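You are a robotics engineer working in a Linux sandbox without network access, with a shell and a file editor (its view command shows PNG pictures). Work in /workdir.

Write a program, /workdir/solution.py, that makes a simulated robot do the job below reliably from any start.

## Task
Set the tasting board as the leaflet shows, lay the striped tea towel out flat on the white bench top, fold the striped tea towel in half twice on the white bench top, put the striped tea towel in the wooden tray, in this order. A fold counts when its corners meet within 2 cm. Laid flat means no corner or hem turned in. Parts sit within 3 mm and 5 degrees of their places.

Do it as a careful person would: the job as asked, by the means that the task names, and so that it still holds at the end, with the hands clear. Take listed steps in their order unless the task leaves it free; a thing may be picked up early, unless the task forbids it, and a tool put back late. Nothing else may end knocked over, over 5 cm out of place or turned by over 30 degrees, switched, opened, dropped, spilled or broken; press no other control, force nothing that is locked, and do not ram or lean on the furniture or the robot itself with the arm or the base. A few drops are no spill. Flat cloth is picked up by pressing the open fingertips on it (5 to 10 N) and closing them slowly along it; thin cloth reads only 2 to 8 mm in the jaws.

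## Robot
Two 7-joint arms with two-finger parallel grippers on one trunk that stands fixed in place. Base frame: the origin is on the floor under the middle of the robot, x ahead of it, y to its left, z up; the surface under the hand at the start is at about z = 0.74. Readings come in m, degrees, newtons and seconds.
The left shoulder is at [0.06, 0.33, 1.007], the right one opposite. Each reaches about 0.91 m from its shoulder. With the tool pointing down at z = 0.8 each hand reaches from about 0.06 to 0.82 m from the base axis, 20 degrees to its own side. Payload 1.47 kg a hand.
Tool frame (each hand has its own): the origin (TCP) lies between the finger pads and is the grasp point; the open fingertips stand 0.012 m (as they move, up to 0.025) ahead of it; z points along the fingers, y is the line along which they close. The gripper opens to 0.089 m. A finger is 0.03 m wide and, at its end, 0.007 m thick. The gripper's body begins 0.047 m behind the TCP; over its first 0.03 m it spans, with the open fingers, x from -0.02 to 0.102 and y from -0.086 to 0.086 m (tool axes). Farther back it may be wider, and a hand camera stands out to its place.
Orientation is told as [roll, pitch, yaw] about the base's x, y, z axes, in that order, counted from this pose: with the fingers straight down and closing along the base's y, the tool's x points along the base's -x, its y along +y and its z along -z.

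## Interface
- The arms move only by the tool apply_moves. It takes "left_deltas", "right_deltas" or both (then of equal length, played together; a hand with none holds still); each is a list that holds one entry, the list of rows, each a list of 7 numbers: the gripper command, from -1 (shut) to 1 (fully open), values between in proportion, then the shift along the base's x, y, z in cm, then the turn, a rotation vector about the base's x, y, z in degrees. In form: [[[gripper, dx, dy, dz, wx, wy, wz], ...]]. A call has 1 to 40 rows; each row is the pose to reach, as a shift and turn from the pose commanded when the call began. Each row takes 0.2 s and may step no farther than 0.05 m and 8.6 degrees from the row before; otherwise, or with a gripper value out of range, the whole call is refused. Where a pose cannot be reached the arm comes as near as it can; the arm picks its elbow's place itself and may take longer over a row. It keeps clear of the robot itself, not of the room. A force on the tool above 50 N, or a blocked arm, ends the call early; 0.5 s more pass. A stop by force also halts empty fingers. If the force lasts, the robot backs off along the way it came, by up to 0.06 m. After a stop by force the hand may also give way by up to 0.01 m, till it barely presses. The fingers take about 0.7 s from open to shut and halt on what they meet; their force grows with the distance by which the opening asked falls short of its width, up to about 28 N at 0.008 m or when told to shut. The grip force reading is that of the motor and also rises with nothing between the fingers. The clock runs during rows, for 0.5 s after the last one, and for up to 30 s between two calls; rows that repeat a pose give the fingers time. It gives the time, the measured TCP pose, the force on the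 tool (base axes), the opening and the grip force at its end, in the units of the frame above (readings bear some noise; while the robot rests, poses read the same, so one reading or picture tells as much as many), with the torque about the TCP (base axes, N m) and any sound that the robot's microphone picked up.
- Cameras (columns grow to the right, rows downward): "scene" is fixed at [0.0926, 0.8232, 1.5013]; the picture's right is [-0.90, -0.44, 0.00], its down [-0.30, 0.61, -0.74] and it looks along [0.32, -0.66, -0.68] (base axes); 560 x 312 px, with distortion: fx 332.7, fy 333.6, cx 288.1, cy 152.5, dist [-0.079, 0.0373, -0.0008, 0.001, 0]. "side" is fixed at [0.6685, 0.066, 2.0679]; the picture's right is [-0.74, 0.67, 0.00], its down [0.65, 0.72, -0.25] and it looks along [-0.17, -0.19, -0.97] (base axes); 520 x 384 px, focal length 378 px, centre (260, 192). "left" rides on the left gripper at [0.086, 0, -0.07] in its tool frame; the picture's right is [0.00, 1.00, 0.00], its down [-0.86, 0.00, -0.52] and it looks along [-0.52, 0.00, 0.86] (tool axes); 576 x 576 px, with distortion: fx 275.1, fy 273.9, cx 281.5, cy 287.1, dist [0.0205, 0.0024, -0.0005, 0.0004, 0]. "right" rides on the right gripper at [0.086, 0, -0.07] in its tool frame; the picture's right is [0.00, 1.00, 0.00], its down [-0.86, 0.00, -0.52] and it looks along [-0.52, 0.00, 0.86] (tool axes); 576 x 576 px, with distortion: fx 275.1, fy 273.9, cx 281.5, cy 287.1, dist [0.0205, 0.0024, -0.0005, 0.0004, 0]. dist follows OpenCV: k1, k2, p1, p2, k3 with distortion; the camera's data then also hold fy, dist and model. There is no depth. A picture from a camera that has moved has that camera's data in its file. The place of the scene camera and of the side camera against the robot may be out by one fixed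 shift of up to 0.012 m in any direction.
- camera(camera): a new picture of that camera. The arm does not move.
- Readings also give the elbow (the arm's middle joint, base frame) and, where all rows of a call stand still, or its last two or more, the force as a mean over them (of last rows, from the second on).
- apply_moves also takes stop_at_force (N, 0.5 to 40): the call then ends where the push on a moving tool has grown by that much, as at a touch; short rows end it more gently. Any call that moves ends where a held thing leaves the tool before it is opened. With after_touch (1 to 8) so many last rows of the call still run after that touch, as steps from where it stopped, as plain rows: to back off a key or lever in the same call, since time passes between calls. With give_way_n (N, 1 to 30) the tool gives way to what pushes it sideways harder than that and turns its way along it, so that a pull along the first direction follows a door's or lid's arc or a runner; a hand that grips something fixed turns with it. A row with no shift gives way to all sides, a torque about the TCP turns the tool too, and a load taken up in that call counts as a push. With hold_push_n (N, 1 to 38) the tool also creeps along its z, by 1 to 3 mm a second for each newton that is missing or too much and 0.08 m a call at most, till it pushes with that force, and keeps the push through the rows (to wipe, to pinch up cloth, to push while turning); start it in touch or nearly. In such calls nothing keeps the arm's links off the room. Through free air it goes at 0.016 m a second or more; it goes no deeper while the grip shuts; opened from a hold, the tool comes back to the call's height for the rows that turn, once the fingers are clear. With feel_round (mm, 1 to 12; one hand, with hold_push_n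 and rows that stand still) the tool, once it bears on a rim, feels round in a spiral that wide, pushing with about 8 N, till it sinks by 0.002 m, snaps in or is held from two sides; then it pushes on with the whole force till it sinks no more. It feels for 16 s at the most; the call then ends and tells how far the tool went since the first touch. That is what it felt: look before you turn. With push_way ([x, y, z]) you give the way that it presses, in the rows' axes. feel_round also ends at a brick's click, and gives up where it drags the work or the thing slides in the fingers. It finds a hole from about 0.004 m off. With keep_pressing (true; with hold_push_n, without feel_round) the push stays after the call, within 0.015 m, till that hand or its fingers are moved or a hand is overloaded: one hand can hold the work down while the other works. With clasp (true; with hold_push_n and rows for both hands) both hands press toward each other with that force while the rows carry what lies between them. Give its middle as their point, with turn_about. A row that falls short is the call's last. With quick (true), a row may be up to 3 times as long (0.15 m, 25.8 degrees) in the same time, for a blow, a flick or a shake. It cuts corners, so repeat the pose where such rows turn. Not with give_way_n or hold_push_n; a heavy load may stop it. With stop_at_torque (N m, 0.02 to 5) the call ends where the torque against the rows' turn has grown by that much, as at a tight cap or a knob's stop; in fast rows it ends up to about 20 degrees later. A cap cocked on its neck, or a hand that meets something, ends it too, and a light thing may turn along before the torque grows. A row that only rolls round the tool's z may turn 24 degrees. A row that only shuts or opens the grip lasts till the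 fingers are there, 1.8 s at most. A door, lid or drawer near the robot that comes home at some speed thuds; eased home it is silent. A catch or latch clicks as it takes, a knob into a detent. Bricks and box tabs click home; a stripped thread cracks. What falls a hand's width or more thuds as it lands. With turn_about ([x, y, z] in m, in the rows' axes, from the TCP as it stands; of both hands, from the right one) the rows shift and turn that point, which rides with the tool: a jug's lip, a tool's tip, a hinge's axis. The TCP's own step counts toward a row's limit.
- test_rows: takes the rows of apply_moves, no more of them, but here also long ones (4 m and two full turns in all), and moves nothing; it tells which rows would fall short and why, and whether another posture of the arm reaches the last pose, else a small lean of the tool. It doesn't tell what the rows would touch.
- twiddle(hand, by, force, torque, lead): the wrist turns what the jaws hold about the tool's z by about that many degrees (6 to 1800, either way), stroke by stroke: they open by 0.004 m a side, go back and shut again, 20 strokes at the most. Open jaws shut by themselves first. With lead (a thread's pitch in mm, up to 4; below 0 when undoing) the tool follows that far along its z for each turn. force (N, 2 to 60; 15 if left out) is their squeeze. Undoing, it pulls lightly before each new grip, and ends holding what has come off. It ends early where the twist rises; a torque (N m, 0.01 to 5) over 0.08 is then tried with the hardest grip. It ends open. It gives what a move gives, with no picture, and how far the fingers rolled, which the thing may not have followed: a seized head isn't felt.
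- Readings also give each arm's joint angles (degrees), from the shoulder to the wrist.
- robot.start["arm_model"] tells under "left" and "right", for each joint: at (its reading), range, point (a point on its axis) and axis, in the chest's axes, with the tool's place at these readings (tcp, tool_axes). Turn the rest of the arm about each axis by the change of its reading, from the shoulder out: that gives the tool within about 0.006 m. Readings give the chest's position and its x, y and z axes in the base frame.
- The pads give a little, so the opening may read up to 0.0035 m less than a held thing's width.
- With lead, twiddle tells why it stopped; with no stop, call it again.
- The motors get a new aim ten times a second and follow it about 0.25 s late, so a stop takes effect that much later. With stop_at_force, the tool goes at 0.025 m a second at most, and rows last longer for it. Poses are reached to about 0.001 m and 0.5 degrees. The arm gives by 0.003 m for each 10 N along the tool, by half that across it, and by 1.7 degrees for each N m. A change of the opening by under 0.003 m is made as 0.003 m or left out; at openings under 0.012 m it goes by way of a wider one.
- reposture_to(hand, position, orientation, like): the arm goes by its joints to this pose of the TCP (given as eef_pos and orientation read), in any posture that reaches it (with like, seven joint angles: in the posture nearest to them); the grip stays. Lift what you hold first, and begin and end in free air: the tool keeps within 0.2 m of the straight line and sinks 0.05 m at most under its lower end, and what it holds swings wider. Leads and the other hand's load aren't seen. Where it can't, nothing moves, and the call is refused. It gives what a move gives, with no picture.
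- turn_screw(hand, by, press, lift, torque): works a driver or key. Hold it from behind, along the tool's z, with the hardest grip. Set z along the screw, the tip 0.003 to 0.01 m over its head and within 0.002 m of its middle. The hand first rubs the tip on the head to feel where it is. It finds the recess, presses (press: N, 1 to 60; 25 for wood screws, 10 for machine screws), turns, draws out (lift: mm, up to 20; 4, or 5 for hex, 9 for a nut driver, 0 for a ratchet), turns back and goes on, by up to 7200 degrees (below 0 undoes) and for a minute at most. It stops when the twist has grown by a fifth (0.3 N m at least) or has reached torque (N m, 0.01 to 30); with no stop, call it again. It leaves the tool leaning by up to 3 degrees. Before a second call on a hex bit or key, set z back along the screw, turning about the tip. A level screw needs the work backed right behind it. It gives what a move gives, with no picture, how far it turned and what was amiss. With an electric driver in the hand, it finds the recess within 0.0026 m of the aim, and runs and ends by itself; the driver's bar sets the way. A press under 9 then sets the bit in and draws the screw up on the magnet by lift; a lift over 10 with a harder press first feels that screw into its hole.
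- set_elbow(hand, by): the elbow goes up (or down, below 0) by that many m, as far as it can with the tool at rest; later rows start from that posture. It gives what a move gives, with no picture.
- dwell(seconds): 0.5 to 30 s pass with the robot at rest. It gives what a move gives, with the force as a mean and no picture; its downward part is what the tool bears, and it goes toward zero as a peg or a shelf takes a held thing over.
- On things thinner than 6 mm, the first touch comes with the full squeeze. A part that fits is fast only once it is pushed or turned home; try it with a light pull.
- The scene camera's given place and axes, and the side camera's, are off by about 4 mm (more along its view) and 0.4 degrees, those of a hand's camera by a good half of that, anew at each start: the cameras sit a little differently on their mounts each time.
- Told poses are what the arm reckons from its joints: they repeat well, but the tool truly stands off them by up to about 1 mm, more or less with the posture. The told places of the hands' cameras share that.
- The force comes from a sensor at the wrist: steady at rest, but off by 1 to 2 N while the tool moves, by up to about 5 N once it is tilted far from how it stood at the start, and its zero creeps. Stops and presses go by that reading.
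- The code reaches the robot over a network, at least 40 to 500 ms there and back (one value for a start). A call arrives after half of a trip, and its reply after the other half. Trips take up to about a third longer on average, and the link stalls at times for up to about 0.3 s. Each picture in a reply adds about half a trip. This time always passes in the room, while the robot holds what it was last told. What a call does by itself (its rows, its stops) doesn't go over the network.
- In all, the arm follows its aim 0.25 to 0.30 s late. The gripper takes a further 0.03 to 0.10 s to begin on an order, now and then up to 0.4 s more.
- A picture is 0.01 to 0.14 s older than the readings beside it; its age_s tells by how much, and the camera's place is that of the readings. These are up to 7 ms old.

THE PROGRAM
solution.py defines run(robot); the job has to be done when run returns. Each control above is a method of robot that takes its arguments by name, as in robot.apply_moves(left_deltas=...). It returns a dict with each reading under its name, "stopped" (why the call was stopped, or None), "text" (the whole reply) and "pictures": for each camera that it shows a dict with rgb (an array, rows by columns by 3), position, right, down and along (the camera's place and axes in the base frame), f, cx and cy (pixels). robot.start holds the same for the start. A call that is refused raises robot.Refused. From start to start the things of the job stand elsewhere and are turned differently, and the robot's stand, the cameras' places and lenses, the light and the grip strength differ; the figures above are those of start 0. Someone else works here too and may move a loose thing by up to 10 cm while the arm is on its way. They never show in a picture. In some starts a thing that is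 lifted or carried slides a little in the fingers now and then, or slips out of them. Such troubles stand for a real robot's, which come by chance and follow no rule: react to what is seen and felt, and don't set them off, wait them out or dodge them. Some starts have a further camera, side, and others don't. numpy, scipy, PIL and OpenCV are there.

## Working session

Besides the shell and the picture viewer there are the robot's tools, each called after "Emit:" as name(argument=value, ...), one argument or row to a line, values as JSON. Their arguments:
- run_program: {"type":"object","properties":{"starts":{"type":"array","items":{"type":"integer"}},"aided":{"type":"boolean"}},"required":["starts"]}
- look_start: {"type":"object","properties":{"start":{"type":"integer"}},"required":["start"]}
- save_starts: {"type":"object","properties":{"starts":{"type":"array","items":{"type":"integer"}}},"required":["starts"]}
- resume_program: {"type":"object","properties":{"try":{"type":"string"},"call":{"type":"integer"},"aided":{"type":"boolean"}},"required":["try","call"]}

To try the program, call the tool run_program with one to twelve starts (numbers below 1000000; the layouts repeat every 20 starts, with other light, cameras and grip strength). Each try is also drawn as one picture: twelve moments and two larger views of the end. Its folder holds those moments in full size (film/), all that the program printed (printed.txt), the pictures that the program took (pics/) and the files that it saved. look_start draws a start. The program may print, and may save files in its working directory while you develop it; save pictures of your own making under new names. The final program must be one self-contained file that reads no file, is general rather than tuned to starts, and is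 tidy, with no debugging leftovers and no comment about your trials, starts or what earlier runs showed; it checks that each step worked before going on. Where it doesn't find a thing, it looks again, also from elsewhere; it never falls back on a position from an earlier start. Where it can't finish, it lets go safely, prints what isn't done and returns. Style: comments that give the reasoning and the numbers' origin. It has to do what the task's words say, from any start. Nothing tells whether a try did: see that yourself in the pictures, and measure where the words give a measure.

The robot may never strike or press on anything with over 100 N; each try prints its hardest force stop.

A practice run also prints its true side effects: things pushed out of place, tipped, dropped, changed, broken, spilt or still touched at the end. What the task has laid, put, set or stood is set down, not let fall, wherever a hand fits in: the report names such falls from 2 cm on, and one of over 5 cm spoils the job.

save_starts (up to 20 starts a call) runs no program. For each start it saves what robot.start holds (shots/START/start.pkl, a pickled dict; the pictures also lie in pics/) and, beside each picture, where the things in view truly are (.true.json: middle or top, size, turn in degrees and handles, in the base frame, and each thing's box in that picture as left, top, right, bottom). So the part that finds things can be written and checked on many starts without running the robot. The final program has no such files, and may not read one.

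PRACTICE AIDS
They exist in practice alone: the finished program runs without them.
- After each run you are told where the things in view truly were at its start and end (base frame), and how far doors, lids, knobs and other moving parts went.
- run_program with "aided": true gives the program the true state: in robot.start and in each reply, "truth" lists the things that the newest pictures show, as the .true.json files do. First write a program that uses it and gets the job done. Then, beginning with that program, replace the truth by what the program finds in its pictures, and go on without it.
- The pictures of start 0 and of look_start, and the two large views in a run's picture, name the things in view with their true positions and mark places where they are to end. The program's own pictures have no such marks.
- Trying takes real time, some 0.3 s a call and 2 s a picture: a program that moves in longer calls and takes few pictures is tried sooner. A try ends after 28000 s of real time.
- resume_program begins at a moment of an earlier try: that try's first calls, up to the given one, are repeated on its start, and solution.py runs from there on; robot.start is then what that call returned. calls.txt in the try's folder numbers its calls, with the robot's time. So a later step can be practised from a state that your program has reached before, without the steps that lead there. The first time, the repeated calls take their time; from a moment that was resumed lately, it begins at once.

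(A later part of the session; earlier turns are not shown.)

```bash
cd /workdir && cat src/70_towel.py
```

```text
# ---------------------------------------------------------------------------- laying the towel out

# A pinch raises a pleat. At a corner it is made this far in from the edge that it runs along
# and from the other one, so that both fingertips bear fully on the cloth.
FROM_ALONG, FROM_ACROSS = 0.028, 0.019

# The hand's yaw against the hands' line at which the cloth is not twisted, when they hold a
# diagonal and when they hold a short hem; at_corner: it has pinched a corner that lay open.
Grip = namedtuple("Grip", "flip hem_flip at_corner")


class TowelSpreader:
    def __init__(self, bench):
        self.bench, self.arms, self.hands = bench, bench.arms, ClothHands(bench)
        # The towel has room only with its length along x, in the lane between tray and board.
        # Places on the bench count from the lane's near right corner.
        self.origin = np.array([bench.edge + 0.018, bench.tray.corners[:, 1].max()])
        width = bench.board.corners[:, 1].min() - self.origin[1]
        self.middle = min(width / 2, 0.185)
        self.lane = self.origin + (TOWEL_LENGTH / 2, self.middle)
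        self.grips = {}   # of the hands that hold, in the order of taking hold

    def see(self, hand, middle, z=1.14, yaw=180):
        if self.arms.elbow_is_out(hand):
            self.hands.park(hand)
        pic = self.bench.look_at(hand, middle - 0.03 * direction(yaw), z, yaw)
        return TowelView(Plan(pic, BENCH_Z + 0.002, middle, 0.4))

    def look(self):
        """The whole towel from above, wherever it is."""
        self.bench.rise(HANDS)
        self.hands.park("left")
        middle, z, view = self.lane, 1.14, None
        for aside in ((-0.1, 0.25), (0.0, -0.3), (-0.15, 0.0), (0.0, 0.0)):
            seen = self.see("right", middle, z)
            view = seen if seen.found else view
            if seen.found and seen.whole:
                break
            middle, z = seen.centre if seen.found else self.lane + aside, 1.17
        if view is None:
            raise Failed("the towel was not found")
        dlook(self,view)
        return view

    def spread_out(self):
        """Lays the towel flat, and gives the view that shows it so."""
        for _ in range(PAR.get('rounds',12)):
            view = self.look()
            faults = self.faults(view)
            log('faults',faults)
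            if faults is not None and faults.max() < PAR.get('flat',0.009):
                return view
            if self.arms.reply['clock']>PAR['tmax']: break
            try:
                if not any(self.lay_from(*hem) for hem in self.short_hems(view, faults is not None)):
                    self.unfurl(view)
            except Failed as e:
                log('EXC',e)
            self.put_down()
        raise Failed("the towel does not lie flat")

    def faults(self, view):
        """How far the near corners, the far ones and the hems are drawn in; None if it isn't spread."""
        shape = view.rectangle()
        if view.area < 0.8 * TOWEL_LENGTH * TOWEL_WIDTH or abs(shape.axes[1, 0]) < 0.85:
            return None
        short = np.maximum((TOWEL_WIDTH, TOWEL_LENGTH) - shape.size, 0.0)
        corners = shape.corners
        hems = view.gap_to(np.linspace(corners, np.roll(corners, 1, 0), 9)[1:-1].reshape(-1, 2))
        corners = view.gap_to(corners[np.argsort(corners[:, 0])])
        return np.array([corners[:2].max(), corners[2:].max(), hems.max(), *short])

    def short_hems(self, view, spread):
        """The hems that can be taken: left corner, right corner and the way the towel runs from them."""
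        hems = []
        if spread:
            shape = view.rectangle()
            side = shape.axes[1] * np.sign(shape.axes[1, 0])
            corners = sorted(sorted(shape.corners, key=lambda c: c[0])[:2], key=lambda c: -c[1])
            for k, hem in enumerate((-left_of(side), left_of(side))):
                # A corner that is turned in is taken where the cloth now ends.
                tip = view.outline[np.argmin((view.outline - corners[k]) @ (side + hem))]
                corners[k] = corners[k] if dist(tip, corners[k]) < 0.006 else tip
            hems.append((*corners, side))
        tips = [t for t in view.tips() if t.is_open]
        return hems + [(a.xy, b.xy, unit(a.side + b.side)) for a in tips for b in tips
                       if a.xy[1] > b.xy[1] and a.ends_hem_at(b.xy, 0.27) and b.ends_hem_at(a.xy, 0.27)]

    def lay_from(self, left, right, side):
        """Takes a hem by its corners and lays the towel out. False if they are out of reach."""
        way = left_of(side) * np.sign(left_of(side) @ (left - right))
        spots = {"left": left - FROM_ACROSS * way, "right": right + FROM_ACROSS * way}
        poses = self.hands.plan({h: self.hands.pinch_choices(h, xy + FROM_ALONG * side, [heading(way), heading(-way)])
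                                 for h, xy in spots.items()})
        if poses:
            log('HEM'); dwhich(self,left,right)
            self.hands.pinch(poses)
            flips = {h: 180.0 * (abs(wrap(p.yaw - heading(way))) > 90) for h, p in poses.items()}
            self.lay_out(self.lift(Line.through(poses, flips)))
        return bool(poses)

    def unfurl(self, view):
        """Goes hand over hand from corner to corner, and lays the towel down from a short hem.

        What hangs lowest from any spot is a corner, and from a corner it is the opposite one.
        Held by that diagonal and laid down, the towel shows its other two corners.
        """
        self.take_first(view)
        for count in range(4):
            if not self.trail(*self.grips):
                return
            line = self.draw_taut({h: g.flip for h, g in self.grips.items()})
            # Between the grips at two corners, a long edge measures 0.35 and the diagonal 0.43.
            if line.span > (0.335 if all(g.at_corner for g in self.grips.values()) else 0.385):
                break
            older, newer = self.grips
            worse = newer if count == 0 and self.grips[older].at_corner else older
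            self.hands.follow([line.but(middle=self.lane, span=min(line.span, 0.2)).holding(HANG_Z + 0.03)], 0.04)
            self.let_go(worse)
        else:
            return
        if self.lay_diagonal(line):
            line = self.draw_taut({h: g.hem_flip for h, g in self.grips.items()})
            if line.span < 0.29 and all(g.at_corner for g in self.grips.values()):
                self.lay_out(line)
            elif line.span < 0.29:
                self.lay_away(line)

    def let_go(self, hand):
        self.hands.release([hand])
        del self.grips[hand]

    def take(self, hand, tip, toward, depth=0.022):
        """Pinches a tip, with the pleat pointing toward where the other hand is to hold.

        Of the two triangles that hang from a diagonal, the one beside a pleat curls up. The
        left one is wanted, so at a corner the left hand pleats along the long edge and the
        right hand along the hem. False if the hand cannot get at the tip.
        """
        spot, turns = tip.xy + depth * tip.inward, (0, 20, -20, 40, -40)
        if tip.is_open:
            toward, across = (tip.side, tip.hem) if hand == "left" else (tip.hem, tip.side)
            spot, turns = tip.xy + FROM_ALONG * across + FROM_ACROSS * toward, (0, 10, -10)
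        sense = 1 if hand == "right" else -1
        along = heading(sense * toward)
        hem = heading(sense * tip.hem) if tip.is_open else along
        first = along if abs(wrap(along - hem - 45)) < 90 else along + 180
        yaws = [first + flip + turn for flip in (0, 180) for turn in turns]
        poses = self.hands.plan({hand: self.hands.pinch_choices(hand, spot, yaws)})
        if poses:
            log('take',hand[0],round(100*tip.match),'yaw',round(poses[hand].yaw)); dwhich(self,tip.xy)
            self.hands.pinch(poses)
            flip = 180.0 * (abs(wrap(poses[hand].yaw - along)) > 90)
            # With its camera toward the chest, the hand would have no room at the bench's edge.
            hem_flip = max(wrap(along + flip - hem - 45) + 45, -30.0)
            # What passed for a corner may be a fold's end; its pleat is then 3.6 mm or more.
            self.grips[hand] = Grip(flip, hem_flip, tip.is_open and self.arms.gap(hand) < 0.0042)
        return bool(poses)

    def take_first(self, view):
        """Takes the likeliest corner, with the left hand if it reaches: that one is to keep it."""
        self.grips = {}
        tips = sorted(view.tips(), key=lambda t: -t.match - t.is_open - 1.5 * dist(t.xy, view.centre))
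        for tip in tips + [Tip(view.centre, direction(0), 0.0)]:
            for hand in HANDS:
                if self.hands.pinch_choices(hand, tip.xy + 0.02 * tip.inward, range(0, 360, 30)):
                    self.hands.park(OTHER[hand])
                    # Of a heap, the fingers should get no more than the outermost fold.
                    if self.take(hand, tip, tip.inward, depth=0.012):
                        return
        raise Failed("the hands cannot get at the towel")

    def trail(self, hand):
        """Hangs the towel from this hand and draws it out; True once the other hand has its end."""
        # The longest free stretch of the bench runs from behind the tray to before the board.
        start, end = self.origin + {"left": [(0.28, 0.12), (0.03, 0.48)], "right": [(0.11, 0.29), (0.42, -0.04)]}[hand]
        pose, other = self.arms.pose[hand], OTHER[hand]
        stations = [{hand: in_reach(hand, pose.but(z=max(pose.z, 0.95)))}]
        for t, z in ((0.0, 1.27), (0.12, 1.21), (0.85, 0.9), (1.0, 0.83)):
            xy = start + t * (end - start)
            stations.append({hand: in_reach(hand, Pose(xy, z, within_turn(hand, xy, 125.0 + self.grips[hand].flip), gap=0.0))})
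        self.hands.park(other)
        self.hands.follow(stations[:2], step=0.04, rest=4)
        self.hands.follow(stations[2:], step=0.04)
        view = self.see(other, start + 0.2 * (end - start))
        log('trail',hand[0]); dlook(self,view)
        tips = [t for t in view.tips() if dist(t.xy, end) > 0.14] if view.found else []
        tips.sort(key=lambda t: -dist(t.xy, end) - 0.05 * t.match - 0.07 * (t.match > 0.86))
        return any(self.take(other, tip, end - tip.xy) for tip in tips[:3])

    def lift(self, line):
        """Lifts the towel with both hands till it hangs free over the lane. Gives their line."""
        held = line.but(middle=self.origin + (0.1, self.middle), heading=90.0, span=max(line.span, 0.18))
        halfway = line.but(middle=(line.middle + held.middle) / 2, heading=(line.heading + 90.0) / 2)
        self.hands.follow([self.hands.raised(HANDS, 0.04)], step=0.02)
        self.hands.follow([halfway.holding(1.03), held.holding(HANG_Z)], step=0.035, rest=2)
        return held

    def draw_taut(self, flips):
        """Lifts the towel and parts the hands till they feel it pull. Gives their line."""
        line = Line.through(self.arms.pose, flips)
        line = self.lift(line.but(span=line.span - 0.01))
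        self.hands.follow([line.but(span=0.49).holding(HANG_Z)], step=0.003, stop_at_force=PAR['taut'])
        log('span',Line.through(self.arms.pose,flips).span,*[h[0]+str(int(flips[h]))+'uc'[int(g.at_corner)] for h,g in self.grips.items()])
        return line.but(span=Line.through(self.arms.pose, flips).span - 0.003)

    def lay(self, line, y, track):
        """Lays the hanging towel down. track: the hands' x in the lane and height over the bench."""
        stations = [self.hands.clear(line.but(middle=self.origin + (x, y)).holding(TOUCH_Z + up)) for x, up in track]
        self.hands.follow(stations[:1], step=0.03, rest=4)
        self.hands.follow(stations[1:])

    def lay_diagonal(self, line):
        """Lays down the two triangles, 0.235 deep, that hang from a diagonal.

        True once the right hand has the tip of the left one; else both hands have let go.
        """
        # The right hand stops above the tray, so that the left tip stays clear of the board.
        deeper = 0.0 if line.span > 0.385 else 0.05
        self.lay(line, 0.16, [(0.33 + deeper, 0.26 + deeper), (0.25 + deeper, 0.2 + deeper), (0.06, 0.035)])
        self.let_go("right")
        view = self.see("right", self.origin + (0.2, 0.17))
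        dlook(self,view)
        held = self.arms.pose["left"].xy
        tips = view.tips() if view.found else []
        for tip in tips:
            tip.is_open = tip.match > 0.6 and tip.ends_hem_at(held, 0.185)
            if tip.is_open and self.take("right", tip, tip.hem):
                return True
        # A tip that has curled up is known by its place, if the left hand has a true corner.
        tips = [t for t in tips if 0.19 < dist(t.xy, held) < 0.28 and -50 < heading(t.xy - held) < -5]
        for tip in sorted(tips, key=lambda t: -t.xy[0])[:1] if self.grips["left"].at_corner else []:
            log('by place')
            if self.take("right", tip, unit(held - tip.xy)):
                return True
        self.arms.move(self.hands.clear({"left": in_reach("left", self.arms.pose["left"].but(z=TOUCH_Z + 0.01))}))
        self.let_go("left")
        return False

    def lay_away(self, line):
        """Draws the free hem up over the bench's edge, which smooths it; it stays within reach."""
        start = max(-0.045, 0.19 - self.origin[0])
        self.lay(line, self.middle - 0.015, [(start, 0.415), (start, 0.345), (0.108, 0.255), (0.338, 0.035), (0.378, 0.008)])
        self.hands.release(HANDS, 0.03)

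    def lay_out(self, line):
        """Lays the towel down from a short hem, the free hem first and at the far end.

        Let go on the bench, the held hem would stay pleated. So it is let go beyond the
        bench's edge, where it falls straight, and the towel is then drawn back on.
        """
        self.lay(line, self.middle, [(0.43, 0.385), (0.32, 0.325), (0.03, 0.04), (-0.035, 0.02)])
        self.hands.release(HANDS)
        self.draw_on(self.look())

    def draw_on(self, view):
        """Draws the towel by its far hem till all of it lies on the bench."""
        shape = view.rectangle()
        far = sorted(sorted(shape.corners, key=lambda c: -c[0])[:2], key=lambda c: -c[1])
        shift = np.array([self.origin[0] + TOWEL_LENGTH + 0.002 - np.mean(far, 0)[0], 0.0])
        insets = np.arange(0.045, 0.2, 0.015)
        poses = {h: self.hands.sliding_pose(h, corner + np.outer(insets, unit(shape.xy - corner)), shift)
                 for h, corner in zip(HANDS, far)}
        if not all(poses.values()) or room_between(*poses.values()) < 0.015:
            poses = {"right": self.hands.sliding_pose("right", np.mean(far, 0) - np.outer(insets - 0.02, (1, 0)), shift)}
        log('slide',shift[0],len(poses))
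        if all(poses.values()):
            self.hands.slide(poses, dict.fromkeys(poses, shift))

    def put_down(self):
        """Lowers what the hands still hold over the lane and lets go."""
        holders = self.hands.holders
        if len(holders) == 2:
            self.arms.grip({holders.pop(): 0.045})
        for hand in holders:
            self.bench.rise([OTHER[hand]])
            self.hands.park(OTHER[hand])
            pose = self.arms.pose[hand]
            xy = np.clip(pose.xy, self.lane - (0.1, 0.05), self.lane + (0.1, 0.05))
            self.arms.move({hand: [in_reach(hand, Pose(xy, z, within_turn(hand, xy, pose.yaw), gap=0.0))
                                   for z in (max(pose.z, 0.87), 0.79)]}, step=0.03)
            self.hands.release([hand])
```

```bash
cd /workdir && cat src/10_motion.py src/35_bench.py src/50_towel_see.py
```

```text
from collections import namedtuple

import numpy as np
import cv2
from scipy.optimize import least_squares
from scipy.spatial.transform import Rotation

HANDS = ("left", "right")
SHOULDER = {"left": np.array([0.06, 0.33]), "right": np.array([0.06, -0.33])}
TOOL_DOWN = np.diag([-1.0, 1.0, -1.0])   # tool axes (columns) at orientation 0, 0, 0
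FULL_GAP = 0.089
NEAREST, FARTHEST = 0.14, 0.618          # stretch() with the elbow well inside its limits
AROUND = np.array([(np.cos(a), np.sin(a)) for a in np.radians(range(0, 360, 5))])


class Failed(Exception):
    """A step that could not be done, even after its retries."""


def unit(v):
    v = np.asarray(v, float)
    return v / max(np.linalg.norm(v), 1e-9)


def heading(v):
    return np.degrees(np.arctan2(v[1], v[0]))


def direction(degrees):
    return np.array([np.cos(np.radians(degrees)), np.sin(np.radians(degrees))])


def left_of(v):
    return np.array([-v[1], v[0]])


def wrap(degrees):
    return (degrees + 180.0) % 360.0 - 180.0


def dist(a, b):
    return float(np.linalg.norm(np.asarray(a, float) - b))


class Pose:
    """A hand's place, yaw, lean and opening.

    The yaw is not wrapped, so that it also says which way round the wrist turns. The lean is
    a level vector: the way in which the fingertips swing out of the vertical, in degrees.
    """

    def __init__(self, xy, z, yaw, lean=(0.0, 0.0), gap=FULL_GAP):
        self.xy = np.array(xy[:2], float)
        self.z, self.yaw, self.gap = float(z), float(yaw), float(gap)
        self.lean = np.array(lean, float)

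    def but(self, **changes):
        fields = dict(xy=self.xy, z=self.z, yaw=self.yaw, lean=self.lean, gap=self.gap)
        return Pose(**{**fields, **changes})

    def toward(self, other, t):
        return Pose(*(a + t * (b - a) for a, b in zip(self._fields(), other._fields())))

    def _fields(self):
        return self.xy, self.z, self.yaw, self.lean, self.gap

    @property
    def pos(self):
        return np.array([*self.xy, self.z])

    @property
    def rot(self):
        tilt = Rotation.from_rotvec([self.lean[1], -self.lean[0], 0.0], degrees=True)
        return tilt * Rotation.from_euler("z", self.yaw, degrees=True)

    @property
    def axes(self):
        return self.rot.as_matrix() @ TOOL_DOWN


def mid_yaw(hand, xy):
    """The yaw at which the last joint is mid-range: the camera side faces away from the shoulder."""
    return 180.0 + heading(np.asarray(xy[:2]) - SHOULDER[hand])


def wind(hand, xy, yaw):
    """The same yaw, wound so that the last joint has it within its range."""
    return mid_yaw(hand, xy) + wrap(yaw - mid_yaw(hand, xy))


def hand_balls(hand, pose):
    """Balls (x, y, z, radius) that cover a hand, its wrist and the near part of its forearm."""
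    jaw = pose.gap / 2
    # In tool axes, from the gripper's data and from side views of one hand by the other.
    balls = [(0.093, 0, -0.085, 0.022), (0.06, 0, -0.11, 0.014),      # camera and stalk
             (-0.04, 0, -0.105, 0.026),                               # box on the back
             (0, 0, -0.18, 0.045), (0, 0, -0.25, 0.055)]              # wrist
    for side in (1, -1):
        balls += [(0, side * (jaw + 0.005), 0.003, 0.018), (0, side * (jaw + 0.012), -0.035, 0.02),
                  (0, side * (jaw + 0.027), -0.07, 0.018),            # finger and knuckle
                  (0, side * 0.028, -0.076, 0.03), (0, side * 0.018, -0.13, 0.04)]   # body
    balls = np.array(balls)
    balls[:, :3] = pose.pos + balls[:, :3] @ pose.axes.T
    # The forearm comes from the shoulder's side and passes the wrist on its right.
    back = np.append(unit(SHOULDER[hand] - balls[4, :2]), 0.0)
    right, up = np.append(left_of(back), 0.0), np.array([0.0, 0.0, 1.0])
    arm = [balls[4, :3] + b * back + r * right + u * up
           for b, r, u in ((0.076, 0, 0), (0.076, 0.05, 0), (0.16, 0.04, 0.04), (0.24, 0, 0.07))]
    return np.vstack([balls, np.column_stack([arm, np.full(len(arm), 0.052)])])


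def room_between(left, right):
    """The narrowest gap between the two hands at these poses."""
    a, b = hand_balls("left", left), hand_balls("right", right)
    return (np.linalg.norm(a[:, None, :3] - b[:, :3], axis=2) - a[:, None, 3] - b[:, 3]).min()


def stretch(hand, pose):
    """How far the wrist's bend is from the shoulder; 0.645 m at most for a straight arm."""
    wrist = pose.pos - 0.247 * pose.axes[:, 2]
    return np.linalg.norm(wrist - np.append(SHOULDER[hand], 1.007)) - 0.076


def hand_points(pose):
    """Points on those parts of a hand that come nearest to things on the bench."""
    jaw, tip = pose.gap / 2, fingertip(pose.gap)
    finger = ((0.0, tip), (0.007, tip), (0.012, 0.0), (0.02, -0.02), (0.03, -0.035), (0.042, -0.047))
    points = [(x, side * (jaw + out), z) for out, z in finger
              for x in (-0.015, 0.0, 0.015) for side in (1, -1)]
    points += [(x, y, -0.06) for x in (-0.03, 0.03, 0.06, 0.085, 0.11) for y in (-0.025, 0.0, 0.025)]
    points += [(x, y, z) for x, y in 0.065 * AROUND[::6] for z in (-0.085, -0.2)]
    return pose.pos + np.array(points) @ pose.axes.T


def fingertip(gap):
    """How far the fingertips stand ahead of the TCP: 12 mm when open, 25 mm when near shut."""
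    return np.interp(gap, (0.03, 0.05, 0.07, FULL_GAP), (0.025, 0.024, 0.02, 0.012))


def in_reach(hand, pose, way=None):
    """The pose, leaned as little as will bring its wrist within the arm's range."""
    outward = unit(pose.xy - SHOULDER[hand])
    way = outward if way is None else np.asarray(way, float)
    if stretch(hand, pose) < NEAREST:
        way = -outward
    for degrees in range(0, 71, 2):
        leaned = pose.but(lean=pose.lean + degrees * way)
        if NEAREST <= stretch(hand, leaned) <= FARTHEST:
            break
    return leaned


class Arms:
    """Absolute moves on top of the robot's relative rows."""

    def __init__(self, robot):
        self.robot = robot
        self.reply = robot.start
        self.mount = {h: np.zeros(6) for h in HANDS}
        self.pose = {h: self.measured(h) for h in HANDS}

    def measured(self, hand):
        pos = self.reply[hand + "_eef_pos"]
        rot = Rotation.from_euler("xyz", self.reply[hand + "_orientation"], degrees=True)
        fingers = rot.apply([0.0, 0.0, -1.0])
        lean = unit(fingers[:2]) * np.degrees(np.arccos(np.clip(-fingers[2], -1, 1)))
        yaw = (Pose(pos, 0, 0, lean).rot.inv() * rot).as_euler("xyz", degrees=True)[2]
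        # The last joint's reading tells the winding; the two arms count it in mirrored senses.
        joint = self.reply[hand + "_joint angles"][6] * (1 if hand == "left" else -1)
        near = mid_yaw(hand, pos) + joint
        return Pose(pos, pos[2], near + wrap(yaw - near), lean, self.gap(hand))

    def gap(self, hand):
        return self.reply[hand + "_finger_gap"]

    def force(self, hand):
        return np.array(self.reply.get(hand + "_mean force") or self.reply[hand + "_force"])

    def _rows(self, paths):
        args = {}
        for hand, path in paths.items():
            start, rows, last = self.pose[hand], [], np.zeros(3)
            for pose in path:
                turn = (pose.rot * start.rot.inv()).as_rotvec(degrees=True)
                other = turn - 360.0 * unit(turn)   # the same turn, told the long way round
                last = turn if dist(turn, last) <= dist(other, last) else other
                grip = np.clip(2 * pose.gap / FULL_GAP - 1, -1, 1)
                rows.append([float(v) for v in (grip, *(100 * (pose.pos - start.pos)), *last)])
            args[hand + "_deltas"] = [rows]
        return args

    def play(self, paths, **options):
        """Plays one pose a row for each hand. True if every hand got to its last pose."""
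        count = len(next(iter(paths.values())))
        for first in range(0, count, 40):
            part = {h: p[first:first + 40] for h, p in paths.items()}
            self.reply = self.robot.apply_moves(**self._rows(part), **options)
            arrived = self.reply["stopped"] is None
            for hand, path in part.items():
                want, got = path[-1], self.measured(hand)
                # The hand trails its aim by up to 3 mm as a call ends; more means that the
                # robot has dropped the aim, and its rows then count from where the hand is.
                off = (dist(want.pos, got.pos) > 0.005
                       or (want.rot * got.rot.inv()).magnitude() > np.radians(3))
                if off or self.reply["stopped"] or "hold_push_n" in options:
                    want = got.but(gap=want.gap)
                self.pose[hand] = want
                arrived = arrived and not off
            if not arrived:
                return False
        return True

    def trace(self, ways, step=0.04, turn=8.0, rest=0):
        """Rows through each hand's waypoints, the hands in step, easing in and out."""
        ways = {h: [self.pose[h]] + (w if isinstance(w, list) else [w]) for h, w in ways.items()}
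        legs = len(next(iter(ways.values()))) - 1
        cost = [max(max(dist(w[i].pos, w[i + 1].pos) / step,
                        (abs(w[i].yaw - w[i + 1].yaw) + dist(w[i].lean, w[i + 1].lean)) / turn,
                        1e-3) for w in ways.values()) for i in range(legs)]
        marks = np.concatenate([[0.0], np.cumsum(cost)])
        count = int(np.ceil(marks[-1])) + (1 if marks[-1] > 0.5 else 0)
        speed = np.ones(count)
        speed[[0, -1]] = 0.5
        stations = np.interp(np.cumsum(speed) / speed.sum() * marks[-1], marks, range(legs + 1))
        paths = {}
        for hand, w in ways.items():
            legs_at = np.minimum(stations.astype(int), legs - 1)
            path = [w[i].toward(w[i + 1], s - i).but(gap=w[i + 1].gap)
                    for i, s in zip(legs_at, stations)]
            paths[hand] = path + [path[-1]] * rest
        return paths

    def move(self, ways, step=0.045, turn=8.0, rest=0, **options):
        """Follows the waypoints, unless that would bring the two hands together."""
        paths = self.trace(ways, step, turn, rest)
        count = len(next(iter(paths.values())))
        poses = {h: paths.get(h, [self.pose[h]] * count) for h in HANDS}
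        room = min(map(room_between, poses["left"], poses["right"]))
        if room < min(-0.005, room_between(self.pose["left"], self.pose["right"]) - 0.002):
            raise Failed("the hands would meet")
        return self.play(paths, **options)

    def settle(self, poses):
        """Brings hands in free air to within 0.3 mm of these poses' heights.

        After a press, the robot's aim lies a few millimetres beyond the pose that it told.
        """
        for _ in range(3):
            self.move(poses, rest=2)
            self.pose.update({h: self.pose[h].but(z=self.measured(h).z) for h in poses})
            if all(abs(self.pose[h].z - p.z) < 0.0003 for h, p in poses.items()):
                break

    def grip(self, gaps):
        """Moves the fingers alone; such a row lasts till they are there."""
        self.play({h: [self.pose[h].but(gap=gap)] * 2 for h, gap in gaps.items()})

    def elbow_is_out(self, hand):
        """With the elbow swung far out, the first joint meets its stop on inward reaches."""
        return abs(self.reply[hand + "_joint angles"][2]) > 40

    def repose(self, hand, joints):
        """Keeps the hand's pose, in the posture nearest to these joint angles."""
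        try:
            self.reply = self.robot.reposture_to(hand=hand, position=self.reply[hand + "_eef_pos"],
                                                 orientation=self.reply[hand + "_orientation"], like=joints)
        except self.robot.Refused:
            return   # nothing has moved, and the present posture mostly serves too
        self.pose[hand] = self.measured(hand)

    def picture(self, hand):
        pic = self.robot.camera(camera=hand)["pictures"][hand]
        pic = {**pic, **{k: np.array(pic[k], float) for k in ("position", "right", "down", "along")}}
        return {**remounted(pic, self.mount[hand]), "gap": self.gap(hand)}


class Part:
    def __init__(self, kind, xy, foot_z):
        self.kind, self.xy, self.foot_z = kind, xy, foot_z

    @property
    def block(self):
        return Block(self.xy, self.foot_z + self.kind.height, radius=0.0295)


class Bench:
    """Where things stand, as last seen, and the looks that keep it up to date."""

    def __init__(self, arms):
        self.arms = arms
        self.tray = self.board = self.edge = self.leaflet = None
        self.parts = []

    def blocks(self, without=None):
        known = [self.tray, self.board, *(self.leaflet or [])]
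        return [b for b in known if b] + [p.block for p in self.parts if p is not without]

    def clearance(self, points, without=None):
        return min([b.clearance(points) for b in self.blocks(without)], default=1.0)

    def rise(self, hands, z=CLEAR_Z):
        """Lifts these hands straight up, if they are lower than z."""
        low = {h: in_reach(h, self.arms.pose[h].but(z=z)) for h in hands
               if self.arms.pose[h].z < z - 0.005}
        if low:
            self.arms.move(low)

    def travel(self, poses, rest=0):
        """Takes empty hands to these poses, over everything that stands on the bench."""
        self.rise(poses)
        for z in np.arange(CLEAR_Z, 1.09, 0.035):
            ways = {h: [in_reach(h, p.but(z=max(p.z, z))) for p in (self.arms.pose[h], goal)]
                    for h, goal in poses.items()}
            if all(self.clearance(hand_points(a.toward(b, t))) > 0.01
                   for a, b in ways.values() for t in np.linspace(0.1, 0.9, 9)):
                break
        self.arms.move({h: way + [in_reach(h, poses[h])] for h, way in ways.items()}, rest=rest)

    def look_at(self, hand, xy, z, yaw):
        """A picture with xy some 12 degrees off straight down, mid-way in the free field."""
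        ahead = CAMERA_OUT - 0.21 * (z + CAMERA_UP - BENCH_Z)
        self.travel({hand: Pose(xy + ahead * direction(yaw), z, yaw)}, rest=2)
        return self.arms.picture(hand)

    def survey(self):
        # Both cameras turn inward: that is the short way round from the start, at a height
        # above the leaflet.
        self.arms.move({h: in_reach(h, p.but(z=1.08, gap=FULL_GAP)) for h, p in self.arms.pose.items()})
        self.travel({"left": Pose((0.43, 0.12), 1.08, 90), "right": Pose((0.43, -0.42), 1.08, 270)}, 2)
        self.find_tray(self.arms.picture("right"))
        for count, pic in enumerate(self.left_views()):
            if count and self.board and self.edge and self.leaflet and self.all_parts_seen():
                break
        if not (self.board and self.edge):
            raise Failed("the board or the bench's edge was not found")
        # With no leaflet in sight, nothing behind the board counts as free.
        self.leaflet = self.leaflet or [Block(self.board.xy + (0.29, 0.0), 1.0, (0.3, 0.6))]

    def left_views(self):
        """Pictures of the left part of the bench from ever new places, each taken in."""
        for xy, z, yaw in (((0.43, 0.12), 1.08, 90), ((0.43, 0.36), 1.08, 90), ((0.55, 0.25), 1.06, 30),
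                           ((0.42, -0.05), 1.04, 90), ((0.35, 0.2), 1.0, 180), ((0.35, 0.42), 1.0, 180),
                           ((0.58, 0.4), 1.03, 180), ((0.56, 0.12), 1.03, 180)):
            self.travel({"left": Pose(xy, z, yaw)}, rest=2)
            pic = self.arms.picture("left")
            self.board = find_board(pic) or self.board
            self.edge = self.edge or find_front_edge(pic, self.tray)
            if self.board:
                self.leaflet = self.leaflet or find_leaflet(pic, self.board)
            if self.leaflet:
                self.note_parts(pic)
            yield pic

    def find_tray(self, pic):
        for y in (-0.55, -0.35, -0.6, -0.45):
            tray, whole = find_tray(pic)
            if whole:
                self.tray = tray
                return
            pic = self.look_at("right", tray.xy if tray else np.array([0.45, y]), 1.08,
                               self.arms.pose["right"].yaw)
        raise Failed("the tray was not found")

    def note_parts(self, pic, centre=None, reach=0.45):
        """Takes in the loose parts that this picture shows."""
        for kind in (BOWL, CUP, LID):
            for xy in find_rings(pic, kind, BENCH_Z, centre, reach):
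                # The leaflet has prints of all parts: whatever is seen through it is not there.
                sight = np.linspace(pic["position"], (*xy, BENCH_Z + kind.rim), 30)
                if self.board.beside(xy) > 0.01 and all(b.clearance(sight) > 0 for b in self.leaflet):
                    self.note(Part(kind, xy, BENCH_Z))

    def note(self, part):
        """A part replaces whatever was thought to stand in its place."""
        self.parts = [p for p in self.parts
                      if dist(p.xy, part.xy) > 0.04 or p.foot_z + 0.03 < part.foot_z] + [part]

    def all_parts_seen(self):
        kinds = [p.kind for p in self.parts]
        return CUP in kinds and LID in kinds and kinds.count(BOWL) >= 3


# ---------------------------------------------------------------------------- seeing the towel

# The towel, measured lying flat: the stripes run along its length; each edge band is blue.
TOWEL_LENGTH, TOWEL_WIDTH = 0.395, 0.294
STRIPE_PERIOD, WHITE_STRIPE, EDGE_BANDS = 0.038, 0.0125, (0.026, 0.016)


class Tip:
    """A point that sticks out of the towel's outline.

    match is near 1 where the stripes round it are those of a corner lying open; side and
    hem are then the ways in which the long edge and the short one run from it.
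    """

    def __init__(self, xy, inward, match, side=None, hem=None):
        self.xy, self.inward, self.match, self.side, self.hem = xy, inward, match, side, hem
        self.is_open = match > 0.75

    def ends_hem_at(self, xy, least):
        """Whether this corner's short hem runs to that place, and is at least so long."""
        return least < dist(self.xy, xy) < 0.31 and self.hem @ unit(xy - self.xy) > 0.9


class TowelView:
    """The towel's blue stripes and outline in a plan of the bench."""

    def __init__(self, plan):
        self.plan = plan
        colour = plan.colour
        # Lit folds still have twice as much blue as red; the bluest shadows have 1.3 times.
        blue = (colour[..., 2] > 1.6 * colour[..., 0]) & (colour[..., 2] > 0.25) & plan.seen
        blue = plan.opened(blue, 0.003)
        blobs = plan.outlines(plan.closed(blue, 0.031))   # bridges the white stripes
        self.found = bool(blobs) and area_of(blobs[0]) > 0.002
        if self.found:
            self.outline = blobs[0]
            self.mask = plan.filled(self.outline)
            self.blue = blue & self.mask
            self.area = area_of(self.outline)
            self.centre = plan.xy[self.mask].mean(0)
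            self.whole = plan.shows_all(self.outline)

    def rectangle(self):
        """The rectangle that most of the outline lies on; its yaw is that of its shorter side."""
        def block(p):
            return Block(p[:2], BENCH_Z, p[2:4], np.degrees(p[4]))

        first = Block.round_outline(self.outline, BENCH_Z)
        fit = least_squares(lambda p: block(p).beside(self.outline) / 0.0015,
                            [*first.xy, *(first.size - 0.002), np.radians(first.yaw)],
                            x_scale=0.002, loss="cauchy")
        return block(fit.x)

    def quadrangle(self):
        """Where lines along the four sides meet: near right, far right, far left, near left."""
        shape = self.rectangle()
        corners = np.array(sorted(shape.corners, key=lambda c: heading(c - shape.xy)))
        sides = []
        for start, end in zip(corners, np.roll(corners, -1, 0)):
            way = unit(end - start)
            along, aside = ((self.outline - start) @ np.column_stack([way, left_of(way)])).T
            near = (abs(aside) < 0.015) & (along > 0.02) & (along < dist(start, end) - 0.02)
            # White stripes end at a hem unseen, which dents it: the outer part is what counts.
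            for _ in range(2):
                fit = np.polyfit(along[near], aside[near], 1)
                near &= aside < np.polyval(fit, along) + 0.0005
            normal = left_of(way) - fit[0] * way
            sides.append((normal, normal @ start + fit[1]))
        return np.array([np.linalg.solve([a[0], b[0]], [a[1], b[1]])
                         for a, b in zip(sides[-1:] + sides, sides)])

    def gap_to(self, places):
        """How far each place is from the outline."""
        return np.linalg.norm(self.outline - np.asarray(places)[:, None], axis=2).min(1)

    def tips(self):
        """The outline's convex points, each tried against the pattern of a corner."""
        line, reach = self.outline, int(0.024 / self.plan.cell)
        chord = (np.roll(line, reach, 0) + np.roll(line, -reach, 0)) / 2
        jut = np.linalg.norm(chord - line, axis=1) * self.plan.sample(self.mask, chord)
        tips = []
        for i in np.argsort(-jut):
            if jut[i] < 0.0075:
                break
            if all(dist(line[i], t.xy) > 0.022 for t in tips):
                tips.append(self._as_corner(line[i], unit(chord[i] - line[i])))
        return tips

    def _as_corner(self, xy, inward):
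        # A patch of 45 by 62 mm from the corner on takes in the edge band, the first white
        # stripe and part of the next blue one; a 10 mm margin round it has to be bare bench.
        u, v = (a.ravel() for a in np.meshgrid(np.arange(-0.0085, 0.045, 0.003),
                                               np.arange(-0.0085, 0.062, 0.003)))
        shifts = np.stack(np.meshgrid(*[np.arange(-0.004, 0.0041, 0.002)] * 2), -1).reshape(-1, 2)
        best = Tip(xy, inward, 0.0)
        for band in EDGE_BANDS:
            inside = (u > 0) & (v > 0)
            stripe = inside & ((v < band) | ((v - band) % STRIPE_PERIOD > WHITE_STRIPE))
            parts = (stripe, inside & ~stripe, (u < 0) & (v > 0), v < 0)
            for side in (1, -1):
                for turn in np.arange(-28.0, 29.0, 4.0):
                    along = direction(heading(inward) - 45 * side + turn)
                    across = side * left_of(along)
                    patch = np.outer(u, along) + np.outer(v, across)
                    right = self.plan.sample(self.blue, xy + shifts[:, None] + patch) == stripe
                    score = np.prod([right[:, part].mean(1) for part in parts], axis=0)
                    k = np.argmax(score)
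                    if score[k] > best.match:
                        best = Tip(xy + shifts[k], unit(along + across), score[k], along, across)
        return best if best.match > 0.5 else Tip(xy, inward, best.match)
```

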